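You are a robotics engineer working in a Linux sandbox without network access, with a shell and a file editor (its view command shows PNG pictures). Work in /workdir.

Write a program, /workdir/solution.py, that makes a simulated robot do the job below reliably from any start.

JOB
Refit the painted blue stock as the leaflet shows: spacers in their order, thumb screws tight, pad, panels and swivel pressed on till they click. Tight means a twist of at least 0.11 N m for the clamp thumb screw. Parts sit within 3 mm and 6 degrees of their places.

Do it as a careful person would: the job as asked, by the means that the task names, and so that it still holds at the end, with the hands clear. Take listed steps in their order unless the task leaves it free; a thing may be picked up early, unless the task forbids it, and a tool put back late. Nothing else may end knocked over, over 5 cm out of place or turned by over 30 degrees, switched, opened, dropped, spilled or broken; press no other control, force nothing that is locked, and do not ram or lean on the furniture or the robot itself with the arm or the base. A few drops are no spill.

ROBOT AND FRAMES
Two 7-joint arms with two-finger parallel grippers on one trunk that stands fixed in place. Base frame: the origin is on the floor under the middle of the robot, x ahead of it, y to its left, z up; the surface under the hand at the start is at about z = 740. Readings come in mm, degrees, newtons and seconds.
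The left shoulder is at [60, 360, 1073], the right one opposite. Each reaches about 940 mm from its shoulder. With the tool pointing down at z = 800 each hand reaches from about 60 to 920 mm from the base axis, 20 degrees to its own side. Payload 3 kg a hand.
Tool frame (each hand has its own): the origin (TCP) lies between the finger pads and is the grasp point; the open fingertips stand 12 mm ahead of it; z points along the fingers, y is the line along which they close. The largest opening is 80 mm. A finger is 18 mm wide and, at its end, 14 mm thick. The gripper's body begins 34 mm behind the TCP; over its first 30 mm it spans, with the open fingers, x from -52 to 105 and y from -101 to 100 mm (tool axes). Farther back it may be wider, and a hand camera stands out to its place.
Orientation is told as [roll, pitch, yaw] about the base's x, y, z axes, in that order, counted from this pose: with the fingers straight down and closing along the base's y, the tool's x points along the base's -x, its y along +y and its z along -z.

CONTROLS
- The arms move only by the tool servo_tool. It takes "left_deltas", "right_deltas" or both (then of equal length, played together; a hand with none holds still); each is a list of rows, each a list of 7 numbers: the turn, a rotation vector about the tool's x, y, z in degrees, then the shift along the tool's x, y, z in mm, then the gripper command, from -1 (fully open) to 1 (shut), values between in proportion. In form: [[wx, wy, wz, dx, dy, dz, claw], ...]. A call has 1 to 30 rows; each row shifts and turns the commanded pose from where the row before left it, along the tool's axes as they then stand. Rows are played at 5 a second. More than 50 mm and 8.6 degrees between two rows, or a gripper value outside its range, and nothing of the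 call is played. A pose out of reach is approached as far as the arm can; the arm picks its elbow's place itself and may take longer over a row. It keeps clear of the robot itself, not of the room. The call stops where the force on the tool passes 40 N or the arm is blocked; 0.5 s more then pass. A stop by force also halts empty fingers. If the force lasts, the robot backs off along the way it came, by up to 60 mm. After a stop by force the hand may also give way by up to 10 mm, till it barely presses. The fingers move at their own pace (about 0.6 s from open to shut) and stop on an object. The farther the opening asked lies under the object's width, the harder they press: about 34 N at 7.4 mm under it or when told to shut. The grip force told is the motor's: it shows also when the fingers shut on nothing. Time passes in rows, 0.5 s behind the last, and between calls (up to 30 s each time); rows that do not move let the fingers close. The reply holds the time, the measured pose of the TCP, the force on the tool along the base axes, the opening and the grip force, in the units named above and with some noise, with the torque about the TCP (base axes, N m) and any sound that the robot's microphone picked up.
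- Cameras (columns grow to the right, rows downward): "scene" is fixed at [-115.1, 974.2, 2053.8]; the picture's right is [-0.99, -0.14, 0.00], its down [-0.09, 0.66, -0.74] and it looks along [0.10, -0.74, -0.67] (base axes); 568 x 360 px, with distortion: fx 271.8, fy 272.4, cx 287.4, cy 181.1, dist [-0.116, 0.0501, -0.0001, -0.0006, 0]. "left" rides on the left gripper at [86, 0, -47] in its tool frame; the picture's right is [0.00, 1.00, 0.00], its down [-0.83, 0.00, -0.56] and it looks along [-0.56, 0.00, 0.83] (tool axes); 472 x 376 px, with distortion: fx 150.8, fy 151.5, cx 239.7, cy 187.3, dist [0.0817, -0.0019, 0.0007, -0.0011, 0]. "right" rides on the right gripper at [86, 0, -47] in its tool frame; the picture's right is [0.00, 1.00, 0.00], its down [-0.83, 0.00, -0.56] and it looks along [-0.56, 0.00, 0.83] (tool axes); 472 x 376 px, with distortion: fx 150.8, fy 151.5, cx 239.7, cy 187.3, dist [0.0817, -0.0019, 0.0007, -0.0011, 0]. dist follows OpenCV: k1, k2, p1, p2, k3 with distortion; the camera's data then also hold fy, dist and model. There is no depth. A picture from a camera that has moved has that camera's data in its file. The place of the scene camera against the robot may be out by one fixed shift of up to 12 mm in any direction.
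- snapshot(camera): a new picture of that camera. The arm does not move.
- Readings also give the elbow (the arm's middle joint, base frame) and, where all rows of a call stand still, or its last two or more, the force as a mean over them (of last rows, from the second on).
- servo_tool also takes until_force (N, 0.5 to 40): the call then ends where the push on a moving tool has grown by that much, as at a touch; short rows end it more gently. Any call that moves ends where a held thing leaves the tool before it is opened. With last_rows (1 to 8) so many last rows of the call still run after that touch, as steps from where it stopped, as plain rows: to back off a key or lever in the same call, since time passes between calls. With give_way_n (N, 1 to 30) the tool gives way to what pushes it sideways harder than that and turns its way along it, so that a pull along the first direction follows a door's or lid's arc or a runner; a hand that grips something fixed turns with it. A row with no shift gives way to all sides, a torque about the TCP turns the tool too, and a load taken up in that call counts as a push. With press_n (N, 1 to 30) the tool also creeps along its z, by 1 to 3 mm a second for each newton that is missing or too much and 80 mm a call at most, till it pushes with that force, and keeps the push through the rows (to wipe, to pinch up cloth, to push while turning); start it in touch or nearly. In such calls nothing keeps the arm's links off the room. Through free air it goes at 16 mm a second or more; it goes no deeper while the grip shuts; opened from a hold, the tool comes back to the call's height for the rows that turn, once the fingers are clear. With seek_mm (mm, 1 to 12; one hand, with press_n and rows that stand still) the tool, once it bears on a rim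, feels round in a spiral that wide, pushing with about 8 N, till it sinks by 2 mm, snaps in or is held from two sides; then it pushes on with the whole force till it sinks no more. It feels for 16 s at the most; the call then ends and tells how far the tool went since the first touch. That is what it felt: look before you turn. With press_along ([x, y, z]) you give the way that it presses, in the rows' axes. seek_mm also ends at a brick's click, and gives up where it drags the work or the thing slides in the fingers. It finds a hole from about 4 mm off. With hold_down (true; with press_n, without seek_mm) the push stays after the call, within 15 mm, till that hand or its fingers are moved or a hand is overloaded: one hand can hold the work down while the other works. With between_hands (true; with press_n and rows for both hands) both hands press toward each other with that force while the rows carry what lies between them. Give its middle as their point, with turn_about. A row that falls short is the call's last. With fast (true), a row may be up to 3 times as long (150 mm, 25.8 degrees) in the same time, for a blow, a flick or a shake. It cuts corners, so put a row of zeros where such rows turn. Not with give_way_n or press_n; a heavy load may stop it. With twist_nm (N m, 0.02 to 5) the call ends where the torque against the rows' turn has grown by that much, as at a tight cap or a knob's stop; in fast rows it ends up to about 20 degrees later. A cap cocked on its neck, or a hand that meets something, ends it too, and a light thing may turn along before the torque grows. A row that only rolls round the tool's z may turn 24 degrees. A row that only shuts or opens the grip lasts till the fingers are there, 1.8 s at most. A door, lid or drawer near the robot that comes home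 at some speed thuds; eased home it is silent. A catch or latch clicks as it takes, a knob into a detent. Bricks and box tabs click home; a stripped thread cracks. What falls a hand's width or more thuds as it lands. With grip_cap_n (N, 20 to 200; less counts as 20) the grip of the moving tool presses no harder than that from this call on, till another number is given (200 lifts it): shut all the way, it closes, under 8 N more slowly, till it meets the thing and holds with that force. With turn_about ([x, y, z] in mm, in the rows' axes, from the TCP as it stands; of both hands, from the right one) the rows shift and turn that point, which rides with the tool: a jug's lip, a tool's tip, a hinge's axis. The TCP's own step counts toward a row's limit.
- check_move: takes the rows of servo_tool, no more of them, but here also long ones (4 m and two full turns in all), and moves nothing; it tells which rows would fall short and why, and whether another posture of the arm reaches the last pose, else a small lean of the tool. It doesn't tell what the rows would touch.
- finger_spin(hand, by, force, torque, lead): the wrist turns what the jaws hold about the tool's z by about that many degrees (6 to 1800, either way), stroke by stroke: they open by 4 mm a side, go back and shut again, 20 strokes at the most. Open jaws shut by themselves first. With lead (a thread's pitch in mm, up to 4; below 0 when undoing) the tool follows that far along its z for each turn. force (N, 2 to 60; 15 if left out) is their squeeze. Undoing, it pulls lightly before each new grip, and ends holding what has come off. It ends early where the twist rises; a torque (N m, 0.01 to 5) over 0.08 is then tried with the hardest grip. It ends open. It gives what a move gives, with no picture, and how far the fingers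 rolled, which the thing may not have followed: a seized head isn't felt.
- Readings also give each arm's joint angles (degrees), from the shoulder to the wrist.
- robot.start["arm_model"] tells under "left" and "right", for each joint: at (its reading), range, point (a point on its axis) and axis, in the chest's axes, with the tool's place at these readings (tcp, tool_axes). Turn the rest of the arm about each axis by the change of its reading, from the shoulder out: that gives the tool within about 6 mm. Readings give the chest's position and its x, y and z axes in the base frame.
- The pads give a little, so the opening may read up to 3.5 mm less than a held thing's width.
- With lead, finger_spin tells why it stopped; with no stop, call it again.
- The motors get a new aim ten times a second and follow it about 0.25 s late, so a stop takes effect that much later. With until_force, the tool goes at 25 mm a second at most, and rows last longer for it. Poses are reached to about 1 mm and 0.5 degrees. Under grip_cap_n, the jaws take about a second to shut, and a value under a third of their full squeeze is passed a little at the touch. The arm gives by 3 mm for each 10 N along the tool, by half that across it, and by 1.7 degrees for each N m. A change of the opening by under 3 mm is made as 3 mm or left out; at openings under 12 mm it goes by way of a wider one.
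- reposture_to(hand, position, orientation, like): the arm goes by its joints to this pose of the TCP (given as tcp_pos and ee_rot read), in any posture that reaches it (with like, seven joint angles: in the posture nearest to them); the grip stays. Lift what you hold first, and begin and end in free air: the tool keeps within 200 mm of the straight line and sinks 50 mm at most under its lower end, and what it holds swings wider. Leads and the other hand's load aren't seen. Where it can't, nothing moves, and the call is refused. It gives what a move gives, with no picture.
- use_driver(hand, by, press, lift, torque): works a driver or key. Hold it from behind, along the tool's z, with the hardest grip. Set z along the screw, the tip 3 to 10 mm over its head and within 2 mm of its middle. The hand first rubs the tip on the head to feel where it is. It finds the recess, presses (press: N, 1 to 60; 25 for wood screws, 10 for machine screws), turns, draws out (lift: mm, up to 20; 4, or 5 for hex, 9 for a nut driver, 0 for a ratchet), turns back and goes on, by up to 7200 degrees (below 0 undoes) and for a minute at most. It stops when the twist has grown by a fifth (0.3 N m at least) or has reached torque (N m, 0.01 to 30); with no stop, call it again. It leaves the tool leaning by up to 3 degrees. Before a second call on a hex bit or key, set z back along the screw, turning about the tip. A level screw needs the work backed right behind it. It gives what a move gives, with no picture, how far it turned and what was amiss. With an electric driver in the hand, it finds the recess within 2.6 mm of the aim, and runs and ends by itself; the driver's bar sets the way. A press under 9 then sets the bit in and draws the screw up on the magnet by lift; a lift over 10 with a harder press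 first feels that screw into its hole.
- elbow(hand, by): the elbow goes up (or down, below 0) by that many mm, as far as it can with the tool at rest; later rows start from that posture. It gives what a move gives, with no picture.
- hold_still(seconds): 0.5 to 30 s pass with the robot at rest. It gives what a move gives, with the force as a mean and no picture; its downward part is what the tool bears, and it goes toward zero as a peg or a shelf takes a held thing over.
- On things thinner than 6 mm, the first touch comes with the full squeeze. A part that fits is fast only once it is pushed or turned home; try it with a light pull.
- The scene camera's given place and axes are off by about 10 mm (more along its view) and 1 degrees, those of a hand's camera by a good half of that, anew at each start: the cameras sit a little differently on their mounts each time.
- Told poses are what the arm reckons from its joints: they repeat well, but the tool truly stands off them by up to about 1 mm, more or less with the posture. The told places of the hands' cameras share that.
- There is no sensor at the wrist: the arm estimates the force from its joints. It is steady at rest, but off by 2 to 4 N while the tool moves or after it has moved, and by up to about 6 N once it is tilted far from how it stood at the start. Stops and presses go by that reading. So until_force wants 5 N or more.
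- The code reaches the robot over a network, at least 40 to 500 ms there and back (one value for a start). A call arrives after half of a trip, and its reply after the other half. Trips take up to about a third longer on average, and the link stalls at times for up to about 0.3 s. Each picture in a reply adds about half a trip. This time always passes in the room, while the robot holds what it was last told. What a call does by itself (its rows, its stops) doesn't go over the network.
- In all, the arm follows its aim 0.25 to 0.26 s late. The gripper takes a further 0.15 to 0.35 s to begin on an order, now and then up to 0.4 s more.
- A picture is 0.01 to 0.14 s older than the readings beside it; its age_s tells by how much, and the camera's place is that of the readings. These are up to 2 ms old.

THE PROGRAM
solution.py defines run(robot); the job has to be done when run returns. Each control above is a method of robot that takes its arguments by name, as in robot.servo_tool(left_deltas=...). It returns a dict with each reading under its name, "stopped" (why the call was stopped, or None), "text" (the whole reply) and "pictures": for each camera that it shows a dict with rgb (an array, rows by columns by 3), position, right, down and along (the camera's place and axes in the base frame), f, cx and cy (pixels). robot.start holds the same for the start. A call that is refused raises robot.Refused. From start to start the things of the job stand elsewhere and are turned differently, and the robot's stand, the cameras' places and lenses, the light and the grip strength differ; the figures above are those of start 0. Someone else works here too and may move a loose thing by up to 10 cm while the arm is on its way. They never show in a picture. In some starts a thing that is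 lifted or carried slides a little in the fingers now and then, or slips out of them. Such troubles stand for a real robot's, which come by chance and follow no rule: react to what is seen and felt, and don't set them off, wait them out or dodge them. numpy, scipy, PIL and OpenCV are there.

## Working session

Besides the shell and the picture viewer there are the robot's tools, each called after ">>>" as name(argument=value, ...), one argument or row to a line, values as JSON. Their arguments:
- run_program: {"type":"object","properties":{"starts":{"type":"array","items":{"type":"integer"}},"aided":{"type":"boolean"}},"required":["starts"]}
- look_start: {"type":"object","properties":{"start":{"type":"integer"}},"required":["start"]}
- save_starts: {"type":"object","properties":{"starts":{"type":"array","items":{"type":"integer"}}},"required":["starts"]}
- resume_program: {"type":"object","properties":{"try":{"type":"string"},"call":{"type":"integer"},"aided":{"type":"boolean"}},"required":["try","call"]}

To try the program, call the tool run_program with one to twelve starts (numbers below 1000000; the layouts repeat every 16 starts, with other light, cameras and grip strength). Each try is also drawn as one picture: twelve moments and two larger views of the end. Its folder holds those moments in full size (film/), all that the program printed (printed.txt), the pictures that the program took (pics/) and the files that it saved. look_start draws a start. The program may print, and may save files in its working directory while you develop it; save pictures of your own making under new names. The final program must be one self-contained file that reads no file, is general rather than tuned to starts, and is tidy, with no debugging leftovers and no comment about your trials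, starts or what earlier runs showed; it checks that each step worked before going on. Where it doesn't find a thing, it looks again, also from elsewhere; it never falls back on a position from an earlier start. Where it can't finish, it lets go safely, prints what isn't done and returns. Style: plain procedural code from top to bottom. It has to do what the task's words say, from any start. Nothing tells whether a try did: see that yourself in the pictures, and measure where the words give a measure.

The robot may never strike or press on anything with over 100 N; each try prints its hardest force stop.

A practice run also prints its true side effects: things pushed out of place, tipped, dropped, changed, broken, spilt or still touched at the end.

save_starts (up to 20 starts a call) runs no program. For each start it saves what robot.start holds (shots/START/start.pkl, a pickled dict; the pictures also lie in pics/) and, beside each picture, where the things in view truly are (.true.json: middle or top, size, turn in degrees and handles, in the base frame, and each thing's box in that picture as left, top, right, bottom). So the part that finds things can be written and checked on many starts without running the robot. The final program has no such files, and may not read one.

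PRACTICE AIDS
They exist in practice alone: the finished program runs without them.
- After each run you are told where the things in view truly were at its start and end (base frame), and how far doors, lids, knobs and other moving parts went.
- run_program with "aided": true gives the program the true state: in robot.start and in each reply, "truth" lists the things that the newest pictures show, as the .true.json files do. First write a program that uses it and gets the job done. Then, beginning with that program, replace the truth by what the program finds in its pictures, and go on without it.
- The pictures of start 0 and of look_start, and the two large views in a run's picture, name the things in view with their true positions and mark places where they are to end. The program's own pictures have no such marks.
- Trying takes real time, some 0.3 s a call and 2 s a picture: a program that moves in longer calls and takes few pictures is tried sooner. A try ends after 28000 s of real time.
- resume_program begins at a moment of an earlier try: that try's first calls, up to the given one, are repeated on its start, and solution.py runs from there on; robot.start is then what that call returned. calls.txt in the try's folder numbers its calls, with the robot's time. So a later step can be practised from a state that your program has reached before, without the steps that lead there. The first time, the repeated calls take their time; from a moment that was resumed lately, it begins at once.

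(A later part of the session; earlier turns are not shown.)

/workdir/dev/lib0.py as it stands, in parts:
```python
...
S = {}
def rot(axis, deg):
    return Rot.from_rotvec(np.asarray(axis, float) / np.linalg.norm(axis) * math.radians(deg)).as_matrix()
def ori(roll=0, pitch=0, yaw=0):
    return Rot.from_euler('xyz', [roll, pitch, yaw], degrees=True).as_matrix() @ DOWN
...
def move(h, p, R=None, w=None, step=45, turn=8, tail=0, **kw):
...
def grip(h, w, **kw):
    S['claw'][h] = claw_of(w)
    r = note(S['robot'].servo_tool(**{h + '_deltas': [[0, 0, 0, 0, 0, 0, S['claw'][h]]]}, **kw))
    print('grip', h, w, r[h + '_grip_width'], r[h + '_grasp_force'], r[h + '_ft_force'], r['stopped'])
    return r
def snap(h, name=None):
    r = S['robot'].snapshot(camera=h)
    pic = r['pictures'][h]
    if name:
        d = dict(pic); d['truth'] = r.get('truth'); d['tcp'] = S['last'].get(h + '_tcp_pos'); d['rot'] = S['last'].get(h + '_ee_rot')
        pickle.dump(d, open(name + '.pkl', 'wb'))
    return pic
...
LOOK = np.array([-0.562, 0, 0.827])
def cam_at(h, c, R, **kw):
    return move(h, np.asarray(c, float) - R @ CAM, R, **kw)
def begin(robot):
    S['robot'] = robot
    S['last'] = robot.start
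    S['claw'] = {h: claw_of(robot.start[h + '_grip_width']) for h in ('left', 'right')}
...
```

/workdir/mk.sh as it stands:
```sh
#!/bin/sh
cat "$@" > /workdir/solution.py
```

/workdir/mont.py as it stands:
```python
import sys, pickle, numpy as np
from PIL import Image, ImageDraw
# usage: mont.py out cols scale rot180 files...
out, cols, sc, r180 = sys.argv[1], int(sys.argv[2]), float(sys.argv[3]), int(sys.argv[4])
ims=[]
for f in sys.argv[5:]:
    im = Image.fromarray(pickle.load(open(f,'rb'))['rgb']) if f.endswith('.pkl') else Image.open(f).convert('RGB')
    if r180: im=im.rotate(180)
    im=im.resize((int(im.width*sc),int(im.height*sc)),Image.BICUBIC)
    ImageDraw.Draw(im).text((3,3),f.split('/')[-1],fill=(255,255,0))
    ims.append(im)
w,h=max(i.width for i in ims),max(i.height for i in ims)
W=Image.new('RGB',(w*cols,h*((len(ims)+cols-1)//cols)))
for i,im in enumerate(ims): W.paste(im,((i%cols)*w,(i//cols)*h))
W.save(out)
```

View /workdir/v/a.png

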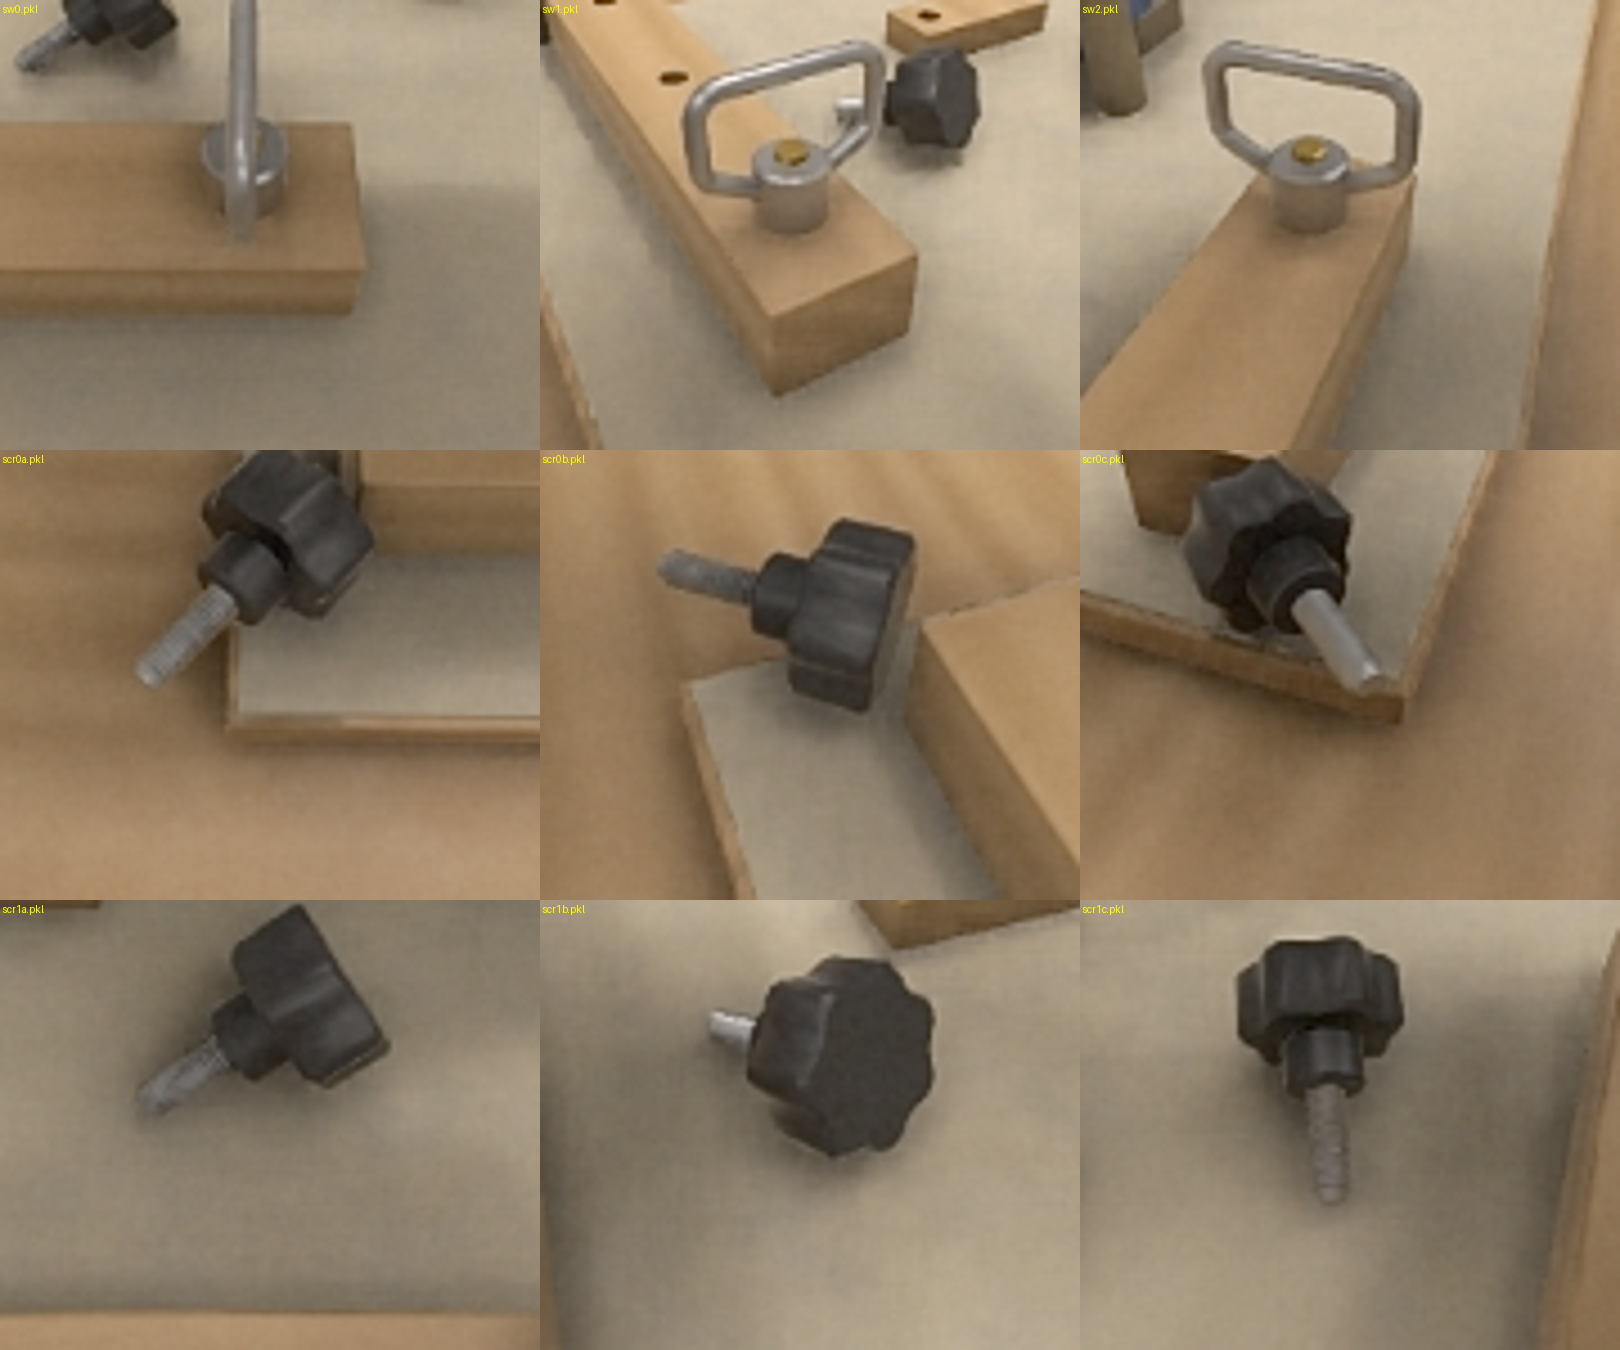

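View /workdir/v/b.png

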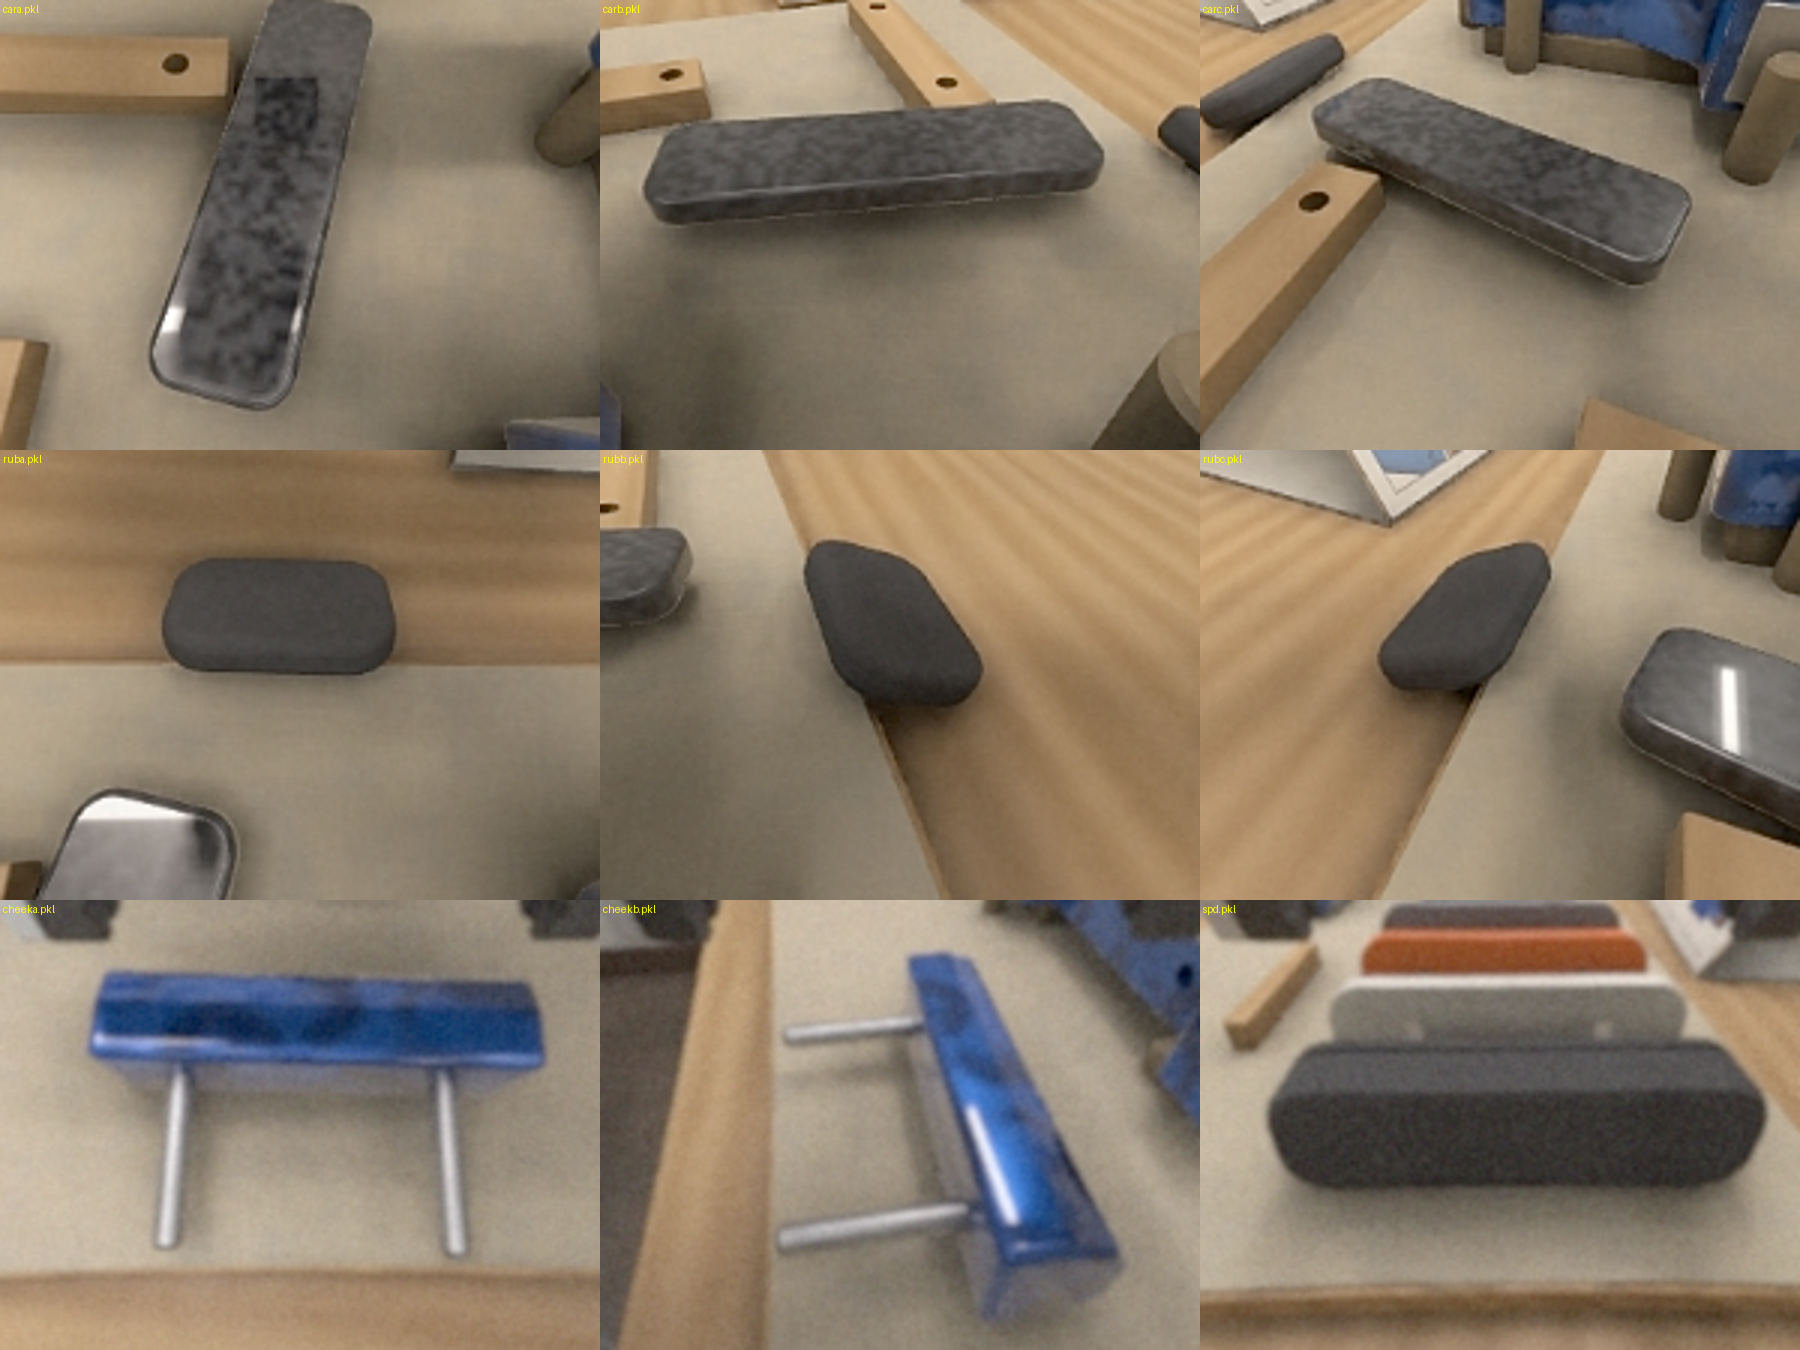

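```bash
cd /workdir; cat > dev/cam.py <<'E'
import numpy as np, cv2, pickle, math
from scipy.spatial.transform import Rotation as Rot
from scipy.optimize import least_squares
def load(f): return pickle.load(open(f,'rb'))
def told(p):
    R=np.array([p['right'],p['down'],p['along']],float).T
    u,_,vt=np.linalg.svd(R)
    return u@vt, np.array(p['position'],float)
def camera(p,cal):
    R,c=told(p)
    cal=np.concatenate([cal,np.zeros(12-len(cal))])
    d=np.array(p['dist'],float).copy(); d[0]+=cal[10]; d[1]+=cal[11]
    return dict(R=R@Rot.from_rotvec(np.radians(cal[3:6])).as_matrix(), c=c+R@cal[:3], f=np.array([p['f']+cal[6],p['fy']+cal[7]]), pp=np.array([p['cx']+cal[8],p['cy']+cal[9]]), d=d, rgb=p['rgb'])
def project(C,P):
    q=(np.asarray(P,float)-C['c'])@C['R']
    z=np.maximum(q[...,2],1e-3); x=q[...,0]/z; y=q[...,1]/z
    r2=np.minimum(x*x+y*y,9); k1,k2,p1,p2,_=C['d']
    g=1+k1*r2+k2*r2*r2
    return np.stack([x*g+2*p1*x*y+p2*(r2+2*x*x), y*g+p1*(r2+2*y*y)+2*p2*x*y],-1)*C['f']+C['pp']
def rays(C,uv):
    m=(np.asarray(uv,float)-C['pp'])/C['f']; x=m[...,0].copy(); y=m[...,1].copy(); k1,k2,p1,p2,_=C['d']
    for _ in range(25):
        r2=x*x+y*y; g=1+k1*r2+k2*r2*r2
        x,y=(m[...,0]-2*p1*x*y-p2*(r2+2*x*x))/g,(m[...,1]-p1*(r2+2*y*y)-2*p2*x*y)/g
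    d=np.stack([x,y,np.ones_like(x)],-1)@C['R'].T
    return d/np.linalg.norm(d,axis=-1,keepdims=True)
def onplane(C,uv,z,axis=2):
    d=rays(C,uv); t=(z-C['c'][axis])/d[...,axis]
    return C['c']+d*t[...,None]
def ortho(C,o,u,v,nu,nv,res,interp=cv2.INTER_CUBIC):
    a,b=np.meshgrid(np.arange(nu)*res,np.arange(nv)*res)
    P=np.asarray(o,float)+a[...,None]*np.asarray(u,float)+b[...,None]*np.asarray(v,float)
    uv=project(C,P).astype(np.float32)
    return cv2.remap(C['rgb'],uv[...,0],uv[...,1],interp)
E
cat > dev/ba.py <<'E'
import sys,glob; sys.path.insert(0,'dev')
from cam import *
from scipy.sparse import lil_matrix
def bundle(files, intr=True, posesig=0.5):
    pics=[load(f) for f in files]
    sift=cv2.SIFT_create(contrastThreshold=0.015)
    feats=[]
    for p in pics:
        g=cv2.cvtColor(p['rgb'],cv2.COLOR_RGB2GRAY)
        g=cv2.resize(g,None,fx=2,fy=2,interpolation=cv2.INTER_CUBIC)
        k,d=sift.detectAndCompute(g,None)
        uv=np.array([x.pt for x in k]); uv=(uv-0.25+0.5)/2-0.5
        feats.append((uv,d))
    cal=np.zeros(12)
    M=[]
    bf=cv2.BFMatcher()
    for i in range(len(pics)):
        for j in range(i):
            if np.linalg.norm(pics[i]['position']-pics[j]['position'])>260: continue
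            for m,n in bf.knnMatch(feats[i][1],feats[j][1],k=2):
                if m.distance<0.7*n.distance:
                    a,b=feats[i][0][m.queryIdx],feats[j][0][m.trainIdx]
                    if np.linalg.norm(a-b)>4: M.append((i,j,*a,*b))
    M=np.array(M); I=M[:,0].astype(int); J=M[:,1].astype(int); n=len(pics)
    print(len(M),'matches')
    def res(x,full=False):
        Cs=[camera(p,x[:12]) for p in pics]
        if len(x)>12:
            for k,C in enumerate(Cs):
                e=x[12+6*k:18+6*k]; C['c']=C['c']+e[:3]; C['R']=Rot.from_rotvec(np.radians(e[3:])).as_matrix()@C['R']
        A=np.zeros((len(M),3));Bv=A.copy();ca=A.copy();cb=A.copy()
        for k,C in enumerate(Cs):
            s=I==k; A[s]=rays(C,M[s,2:4]); ca[s]=C['c']
            s=J==k; Bv[s]=rays(C,M[s,4:6]); cb[s]=C['c']
        b=cb-ca; b/=np.linalg.norm(b,axis=1,keepdims=True)
        e=np.sum(np.cross(A,Bv)*b,1)/np.sqrt(np.sum(np.cross(A,b)**2,1)+np.sum(np.cross(Bv,b)**2,1)+1e-6)*190
        if full: return e
        s=1.0 if intr else 1e-3
        pr=[x[:3]/6*.3,x[3:6]/1*.3,x[6:10]/(3*s)*.3,x[10:12]/(.02*s)*.3]
        if len(x)>12: pr.append((x[12:].reshape(-1,6)/np.array([posesig]*3+[posesig*.2]*3)).ravel()*.3)
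        return np.concatenate([e]+pr)
    x=np.zeros(12)
    for sc,keep in ((3,30),(1,6),(.3,2)):
        e=res(x,True); k=np.abs(e)<keep; M=M[k];I=I[k];J=J[k]
        x=least_squares(res,x,loss='cauchy',f_scale=sc,x_scale=[1]*10+[.01]*2).x
        e=res(x,True); print(len(e),np.median(np.abs(e)),np.round(x,3))
    x=np.concatenate([x,np.zeros(6*n)])
    x=least_squares(res,x,loss='soft_l1',f_scale=.3,x_scale=[1]*10+[.01]*2+[1]*(6*n),max_nfev=15).x
    e=res(x,True); print(len(e),np.median(np.abs(e)),np.round(x[:12],3))
    E=x[12:].reshape(-1,6); print('pose resid sd',E.std(0).round(3))
    return x
if __name__=='__main__':
    np.set_printoptions(suppress=True,linewidth=200)
    R='runs/004_start5/'
    fs=sorted(f for pat in ('top*','comb*','sw*','scr*','car*','rub*') for f in glob.glob(R+pat+'.pkl'))
    x=bundle(fs,True); x2=bundle(fs,False)
    pickle.dump((fs,x,x2),open('dev/ba5L.pkl','wb'))
E
time python3 dev/ba.py
```

```text
8312 matches
5531 0.6008502401302667 [-4.573 -9.12   3.604 -0.926  0.051 -0.184  2.421  6.051 -1.325 -0.509  0.012 -0.002]
3985 0.1731750312674912 [-4.471 -4.422  3.521  0.188  0.151 -0.059  1.15   1.452 -0.226  0.079  0.006 -0.001]
3435 0.12723677869967903 [-4.207 -3.28   3.476  0.469  0.144 -0.055  0.606  0.315 -0.113 -0.127  0.001  0.   ]
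3435 0.10879079296823407 [-4.756 -4.334  2.579  0.456  0.136 -0.084  0.95   1.278 -0.568 -0.888  0.004 -0.001]
pose resid sd [0.383 0.457 0.395 0.079 0.077 0.094]
8312 matches
5531 0.4537839959519752 [-4.173 -4.694  4.974  0.02   0.217 -0.156 -0.001  0.002 -0.002 -0.002  0.     0.   ]
3983 0.1671461859421123 [-4.341 -2.934  4.628  0.453  0.142 -0.035  0.     0.    -0.    -0.     0.     0.   ]
3431 0.12913428369484842 [-4.279 -2.692  3.957  0.484  0.129 -0.045  0.    -0.    -0.    -0.     0.     0.   ]
3431 0.10748580694079497 [-4.18  -2.871  4.295  0.514  0.07  -0.044  0.    -0.    -0.    -0.     0.     0.   ]
pose resid sd [0.415 0.576 0.297 0.058 0.068 0.072]
real	3m4.204s
user	3m47.730s
sys	0m1.503s
```

```bash
cd /workdir; cat > dev/orth.py <<'E'
import sys; sys.path.insert(0,'dev')
from cam import *
from PIL import Image, ImageDraw
fs,x1,x2=pickle.load(open('dev/ba5L.pkl','rb'))
def cams5():
    out={}
    for k,f in enumerate(fs):
        C=camera(load(f),x2[:12]); e=x2[12+6*k:18+6*k]
        C['c']=C['c']+e[:3]; C['R']=Rot.from_rotvec(np.radians(e[3:])).as_matrix()@C['R']
        out[f.split('/')[-1][:-4]]=C
    return out
B=np.array([630,70,0.])
def topview(Cs,z,x0,x1,y0,y1,res=0.25,grid=10,B=B,gamma=0.7):
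    # picture: up = +x, left = +y (board frame)
    ims=[ortho(C,B+[x1,y1,z],[0,-1,0],[-1,0,0],int((y1-y0)/res),int((x1-x0)/res),res) for C in Cs]
    im=np.median(ims,0); im=Image.fromarray((255*(im/255.)**gamma).astype(np.uint8)); d=ImageDraw.Draw(im)
    if grid:
      for x in range(int(math.ceil(x0/grid)*grid),int(x1)+1,grid):
        d.text((0,(x1-x)/res-5),str(x),fill=(255,255,0))
        for y in range(int(math.ceil(y0/grid)*grid),int(y1)+1,grid):
            u,v=(y1-y)/res,(x1-x)/res; d.line([u-2,v,u+2,v],fill=(255,0,0)); d.line([u,v-2,u,v+2],fill=(255,0,0))
      for y in range(int(math.ceil(y0/grid)*grid),int(y1)+1,grid): d.text(((y1-y)/res-8,0),str(y),fill=(255,255,0))
    return im
if __name__=='__main__':
    C=cams5()
    topview([C[k] for k in ('top0','top1','top2','top3','top4','topall')],804,-40,130,-110,250,0.2).save('v/a.png')
E
python3 dev/orth.py
```

```text
(no output)
```

View /workdir/v/a.png

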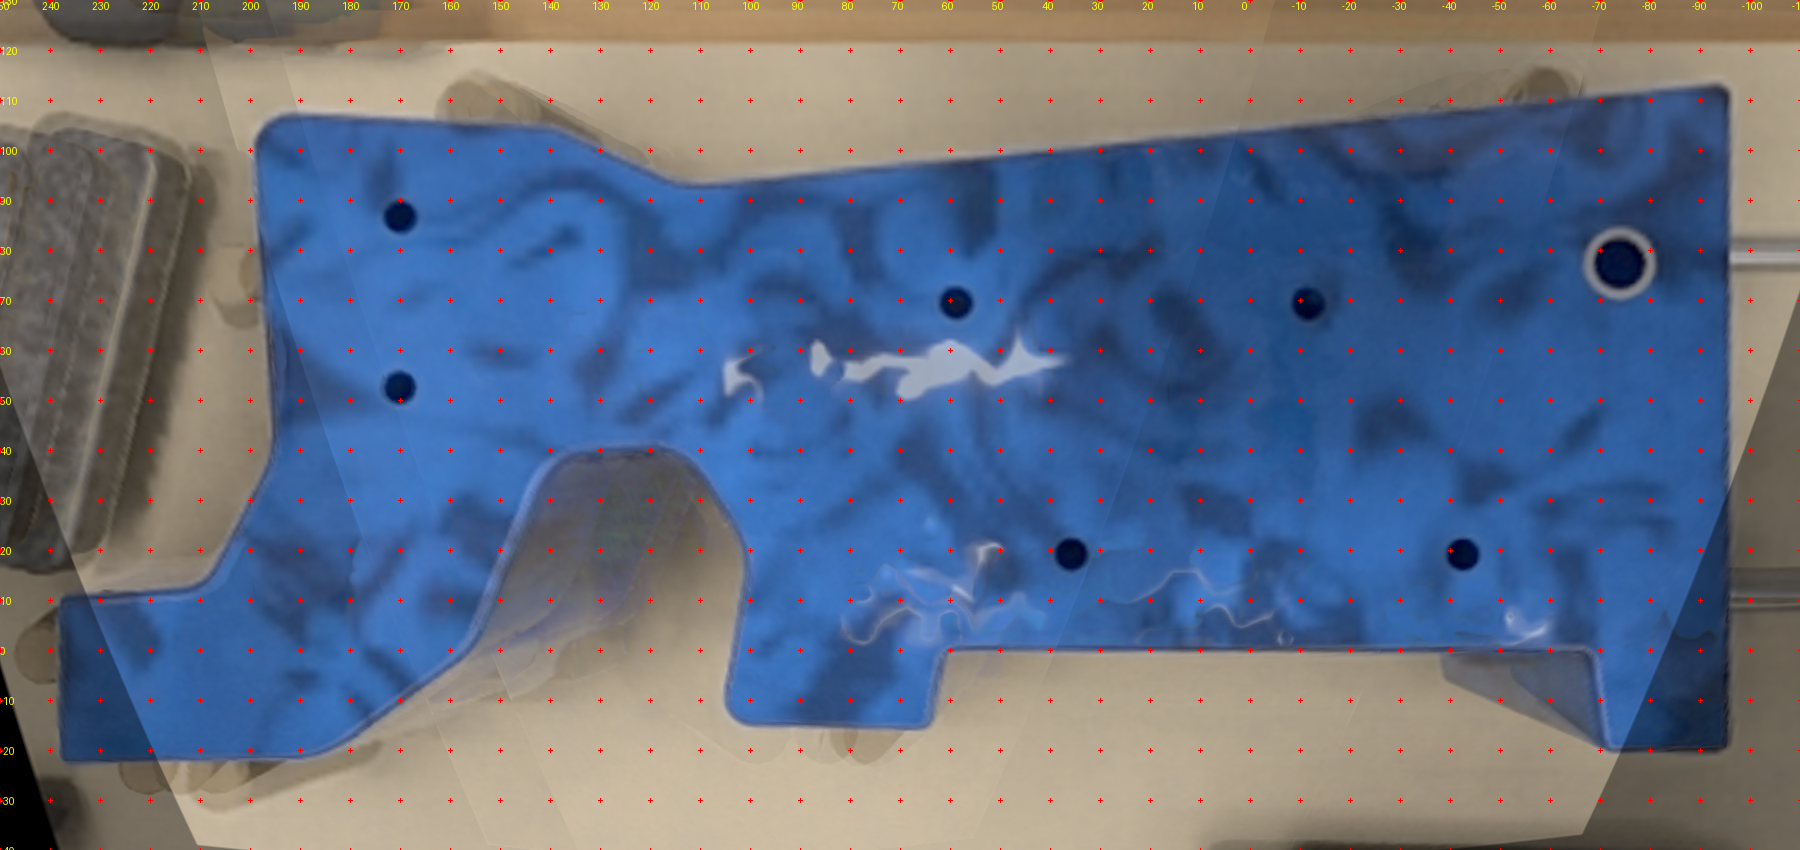

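```bash
cd /workdir; cat > /tmp/o.py <<'E'
import sys; sys.path.insert(0,'dev')
from orth import *
C=cams5()
a=topview([C['top5']],785,-20,130,-150,-80,0.2)
b=topview([C['top4']],785,-20,130,-150,-80,0.2)
def sideview(Cs,x,y0,y1,z0,z1,res=0.2,grid=10):
    ims=[ortho(c,B+[x,y1,z1],[0,-1,0],[0,0,-1],int((y1-y0)/res),int((z1-z0)/res),res) for c in Cs]
    im=np.median(ims,0); im=Image.fromarray((255*(im/255.)**.6).astype(np.uint8)); d=ImageDraw.Draw(im)
    for z in range(z0,z1+1,grid):
        d.text((0,(z1-z)/res-5),str(z),fill=(255,255,0))
        for y in range(y0,y1+1,grid):
            u,v=(y1-y)/res,(z1-z)/res; d.line([u-2,v,u+2,v],fill=(255,0,0)); d.line([u,v-2,u,v+2],fill=(255,0,0))
    for y in range(y0,y1+1,grid): d.text(((y1-y)/res-8,0),str(y),fill=(255,255,0))
    return im
c=sideview([C['comb0'],C['comb1'],C['comb2']],0.3,-100,100,750,820)
def endview(Cs,y,x0,x1,z0,z1,res=0.2,grid=10):
    ims=[ortho(c,B+[x1,y,z1],[-1,0,0],[0,0,-1],int((x1-x0)/res),int((z1-z0)/res),res) for c in Cs]
    im=np.median(ims,0); im=Image.fromarray((255*(im/255.)**.6).astype(np.uint8)); d=ImageDraw.Draw(im)
    for z in range(z0,z1+1,grid):
        d.text((0,(z1-z)/res-5),str(z),fill=(255,255,0))
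        for x in range(x0,x1+1,grid):
            u,v=(x1-x)/res,(z1-z)/res; d.line([u-2,v,u+2,v],fill=(255,0,0)); d.line([u,v-2,u,v+2],fill=(255,0,0))
    for x in range(x0,x1+1,grid): d.text(((x1-x)/res-8,0),str(x),fill=(255,255,0))
    return im
e=endview([C['top5']],-225,-30,140,740,800)
W=Image.new('RGB',(1750,760)); W.paste(a,(0,0)); W.paste(b,(360,0)); W.paste(c,(720,0)); W.paste(e,(720,400)); W.save('v/a.png')
topview([C[k] for k in ('sw0','scr1a','cara','scr0a','scr1c')],764,-170,170,230,450,0.3).save('v/b.png')
E
python3 /tmp/o.py
```

```text
(no output)
```

View /workdir/v/a.png

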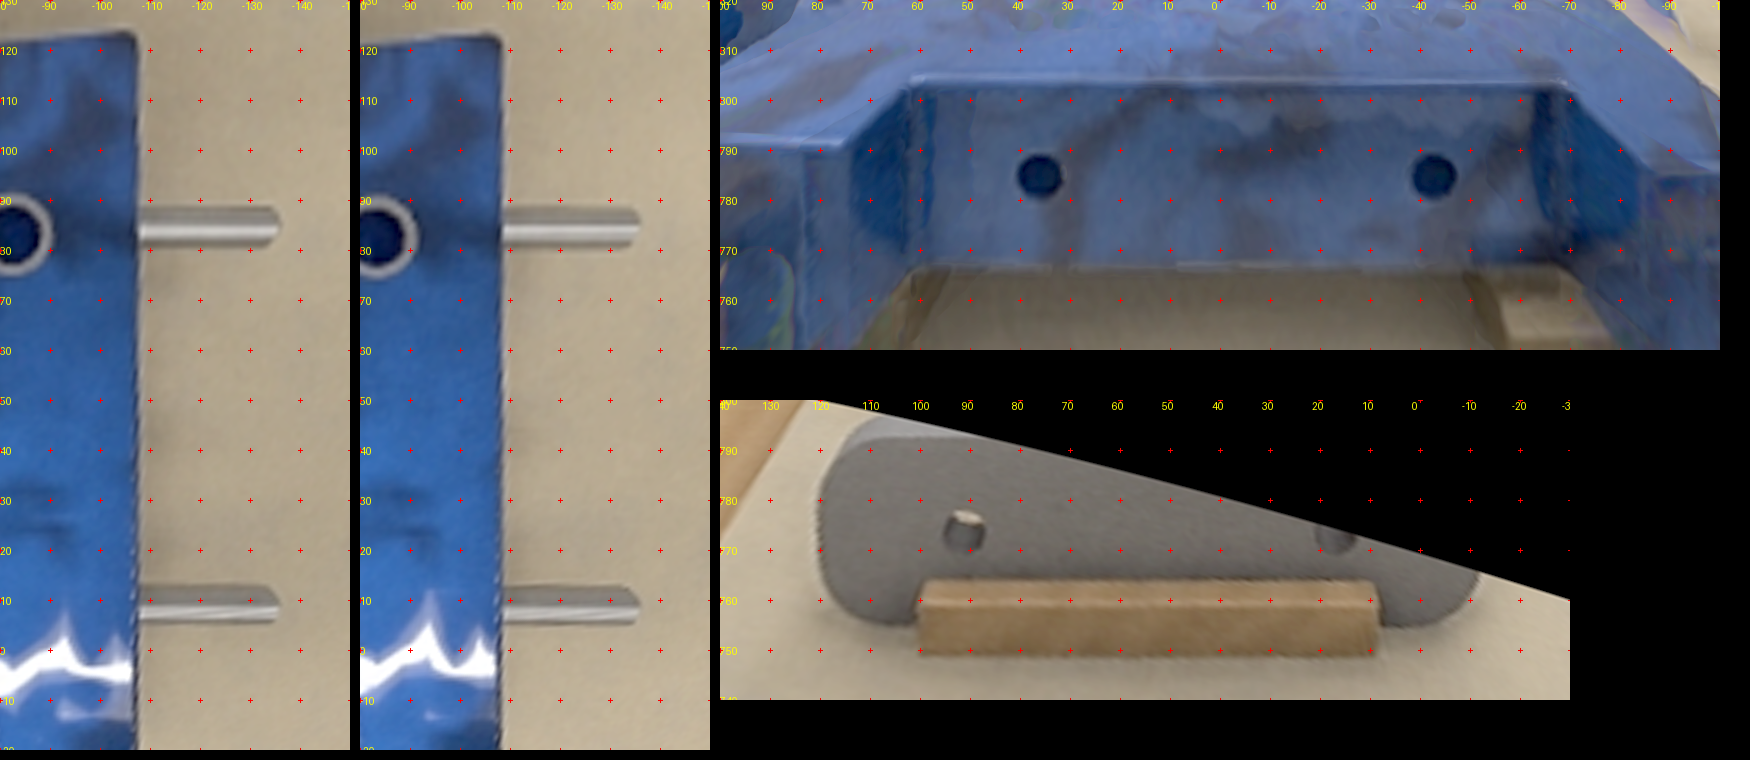

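```bash
cd /workdir; cat > dev/e3.py <<'E'
def run(robot):
    begin(robot)
    P = np.array([500., -20, 1000])
    R = rot([0,0,1], -90) @ ori(0, -45, 0)
    d = R @ LOOK
    cam_at('left', P + [0, 0, 20] - d * 330, R)
    for yaw, w in ((0, 80), (90, 80), (90, 26), (90, 0), (180, 0)):
        move('right', P, rot([0,0,1], yaw) @ ori(), w=w, tail=4)
        snap('left', f'hand_{yaw}_{w}')
        print(S['last']['right_tcp_pos'], S['last']['right_ee_rot'], S['last']['right_grip_width'])
    move('right', P, rot([0,0,1], 90) @ ori(), w=26, tail=4)
    for dist in (250, 200, 170, 150):
        cam_at('left', P + [0, 0, 10] - d * dist, R)
        snap('left', f'near_{dist}')
        print(S['last']['text'])
    for w in (80, 60, 40, 20, 8, 0):
        grip('left', w); grip('left', w); snap('left', f'own_{w}')
E
./mk.sh dev/lib0.py dev/e3.py
```

```text
(no output)
```

>>> run_program(
  starts=[5],
  aided=true,
)

```text
start 5: the program ran to its end; ended at 50 s after 38 calls; force stops 0; side effects: none; picture: runs/005_start5/film.png
truly, at the start (base frame, mm): white butt spacer middle [685.0, -264.0, 771.0], turned 0.0 degrees; grey butt spacer middle [685.0, -159.0, 771.0], turned 0.0 degrees; orange butt spacer middle [685.0, -212.0, 771.0], turned 0.0 degrees; blue cheek rest middle [523.0, -3.0, 771.0], turned 88.0 degrees; black recoil pad middle [685.0, -318.0, 771.0], turned 0.0 degrees; clamp thumb screw middle [492.0, 499.0, 766.0], turned -131.0 degrees; clamp thumb screw middle [573.0, 384.0, 762.0], turned -104.0 degrees; carbon side panel middle [697.0, 355.0, 760.0], turned 167.0 degrees; rubber grip panel middle [795.0, 322.0, 750.0], turned -1.0 degrees; push button swivel middle [519.0, 345.0, 784.0], turned 0.0 degrees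; blue butt stock middle [676.0, 143.0, 785.0], turned -90.0 degrees; beige work board middle [630.0, 70.0, 764.0], turned -90.0 degrees; brass rod guide middle [765.0, 595.0, 767.0], turned -90.0 degrees; wooden rod handle middle [910.0, 545.0, 811.0], turned -90.0 degrees
truly, at the end (base frame, mm): white butt spacer middle [685.0, -264.0, 771.0], turned 0.0 degrees; grey butt spacer middle [685.0, -159.0, 771.0], turned 0.0 degrees; orange butt spacer middle [685.0, -212.0, 771.0], turned 0.0 degrees; blue cheek rest middle [523.0, -3.0, 771.0], turned 88.0 degrees; black recoil pad middle [685.0, -318.0, 771.0], turned 0.0 degrees; clamp thumb screw middle [492.0, 499.0, 766.0], turned -131.0 degrees; clamp thumb screw middle [573.0, 384.0, 762.0], turned -104.0 degrees; carbon side panel middle [697.0, 355.0, 760.0], turned 167.0 degrees; rubber grip panel middle [795.0, 322.0, 750.0], turned -1.0 degrees; push button swivel middle [519.0, 345.0, 784.0], turned 0.0 degrees; beige work board middle [630.0, 70.0, 764.0], turned -90.0 degrees; blue butt stock middle [676.0, 143.0, 785.0], turned -90.0 degrees
1
right_joint angles: [15.0, 6.5, 23.1, 122.1, -3.0, 51.9, -50.6]
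right_elbow: [159.0, -300.1, 1378.0]
left joints allow a turn about the tool's z of: [100.0, -220.0]
chest position: [-0.2, 0.1, 1072.9]
chest axes: [[1.0, 0.0, 0.0001], [0.0, 1.0, -0.0001], [-0.0001, 0.0001, 1.0]]
move left [ 500.    52.9 1069.4] err [-0.1  1.1  0.3] 0.23 F [-0.8, 1.0, 1.6] w 80.0 None []
time_s: 24.0
left_tcp_pos: [499.9, 54.0, 1069.7]
left_ee_rot: [0.2, -44.9, -90.3]
left_ft_force: [-0.8, 1.0, 1.6]
left_moment: [0.14, 0.04, -0.26]
left_grip_width: 80.0
left_grasp_force: 0.0
left_joint angles: [28.0, -7.7, -1.7, 134.8, 59.1, 47.3, -104.0]
left_elbow: [96.1, 343.9, 1397.0]
right_tcp_pos: [500.0, -19.1, 999.3]
right_ee_rot: [0.1, -0.1, 90.5]
right_ft_force: [0.2, -0.1, -0.7]
right_moment: [-0.25, -0.12, -0.28]
right_grip_width: 26.0
right_grasp_force: 0.0
right_joint angles: [15.0, 6.6, 23.1, 122.1, -3.0, 51.9, -50.6]
right_elbow: [159.0, -300.1, 1378.0]
left joints allow a turn about the tool's z of: [60.0, -60.0]
chest position: [-0.2, 0.2, 1072.9]
chest axes: [[1.0, 0.0, 0.0001], [0.0, 1.0, -0.0002], [-0.0001, 0.0002, 1.0]]
move left [ 500.    33.3 1065.7] err [ 0.4 -1.1  0. ] 0.38 F [-1.0, 0.9, 2.8] w 80.0 None []
time_s: 24.9
left_tcp_pos: [500.4, 32.2, 1065.7]
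left_ee_rot: [0.3, -45.3, -90.1]
left_ft_force: [-1.0, 0.9, 2.8]
left_moment: [0.18, 0.08, -0.18]
left_grip_width: 80.0
left_grasp_force: 0.2
left_joint angles: [29.2, -5.8, -0.3, 133.5, 61.0, 45.1, -103.7]
left_elbow: [103.8, 335.9, 1396.1]
right_tcp_pos: [500.0, -19.4, 999.2]
right_ee_rot: [0.1, -0.1, 90.5]
right_ft_force: [-0.5, 0.8, 0.1]
right_moment: [-0.29, -0.19, -0.23]
right_grip_width: 26.0
right_grasp_force: 0.1
right_joint angles: [15.0, 6.5, 23.1, 122.1, -3.0, 51.9, -50.6]
right_elbow: [159.0, -300.1, 1378.0]
left joints allow a turn about the tool's z of: [50.0, -50.0]
chest position: [-0.2, 0.1, 1072.9]
chest axes: [[1.0, 0.0, 0.0001], [0.0, 1.0, 0.0], [-0.0001, 0.0, 1.0]]
grip left 80 80.0 0.0 [-1.0, 0.9, 3.0] None
grip left 80 80.0 0.0 [-1.0, 0.8, 3.1] None
grip left 60 60.0 0.0 [-1.0, 0.9, 3.0] None
grip left 60 60.0 0.0 [-1.0, 0.9, 3.0] None
grip left 40 40.0 0.0 [-0.9, 1.0, 2.9] None
grip left 40 40.0 0.0 [-1.0, 1.0, 3.0] None
grip left 20 32.0 38.6 [-2.5, -0.4, 1.9] None
grip left 20 32.0 37.8 [-2.5, -0.5, 1.8] None
grip left 8 32.0 38.1 [-2.6, -0.3, 2.0] None
grip left 8 32.0 38.1 [-2.5, -0.5, 1.9] None
grip left 0 32.0 38.3 [-2.5, -0.3, 1.8] None
grip left 0 32.0 38.3 [-2.6, -0.3, 1.9] None
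```

```bash
cd /workdir; R=runs/005_start5; python3 mont.py v/a.png 3 1.35 1 $R/{hand_0_80,hand_90_80,hand_180_0,near_250,near_200,near_150,own_40,own_0}.pkl; grep -A3 "^move right" $R/printed.txt | head -20
```

```text
move right [ 500.  -20. 1000.] err [-0.1 -0.5 -0.2] 0.0 F [0.0, 0.5, 0.3] w 80.0 None []
[499.9, -20.5, 999.8] [0.0, 0.0, 0.0] 80.0
move right [ 500.  -20. 1000.] err [-0.2 -0.7 -0.1] 0.14 F [0.6, 1.1, -0.9] w 80.0 None []
[499.8, -20.7, 999.9] [0.1, 0.1, 90.0] 80.0
move right [ 500.  -20. 1000.] err [0.3 0.2 0.4] 0.3 F [0.6, 1.5, -0.4] w 26.0 None []
[500.3, -19.8, 1000.4] [-0.3, 0.0, 90.0] 26.0
move right [ 500.  -20. 1000.] err [-0.7  0.2  0. ] 0.14 F [0.4, 0.6, -0.8] w 0.0 None []
[499.3, -19.8, 1000.0] [0.1, 0.1, 90.0] 0.0
move right [ 500.  -20. 1000.] err [ 0.4 -0.6  0. ] 0.37 F [-0.4, 0.1, -1.3] w 0.0 None []
[500.4, -20.6, 1000.0] [-0.2, 0.1, 179.7] 0.0
move right [ 500.  -20. 1000.] err [ 0.2  0.4 -0.7] 0.55 F [0.7, -0.5, -1.6] w 26.0 None []
move left [ 500.   131.5 1084.4] err [-0.1  0.5 -0.4] 0.54 F [-0.1, 1.0, 3.3] w 80.0 None []
time_s: 22.0
left_tcp_pos: [499.9, 132.0, 1084.0]
```

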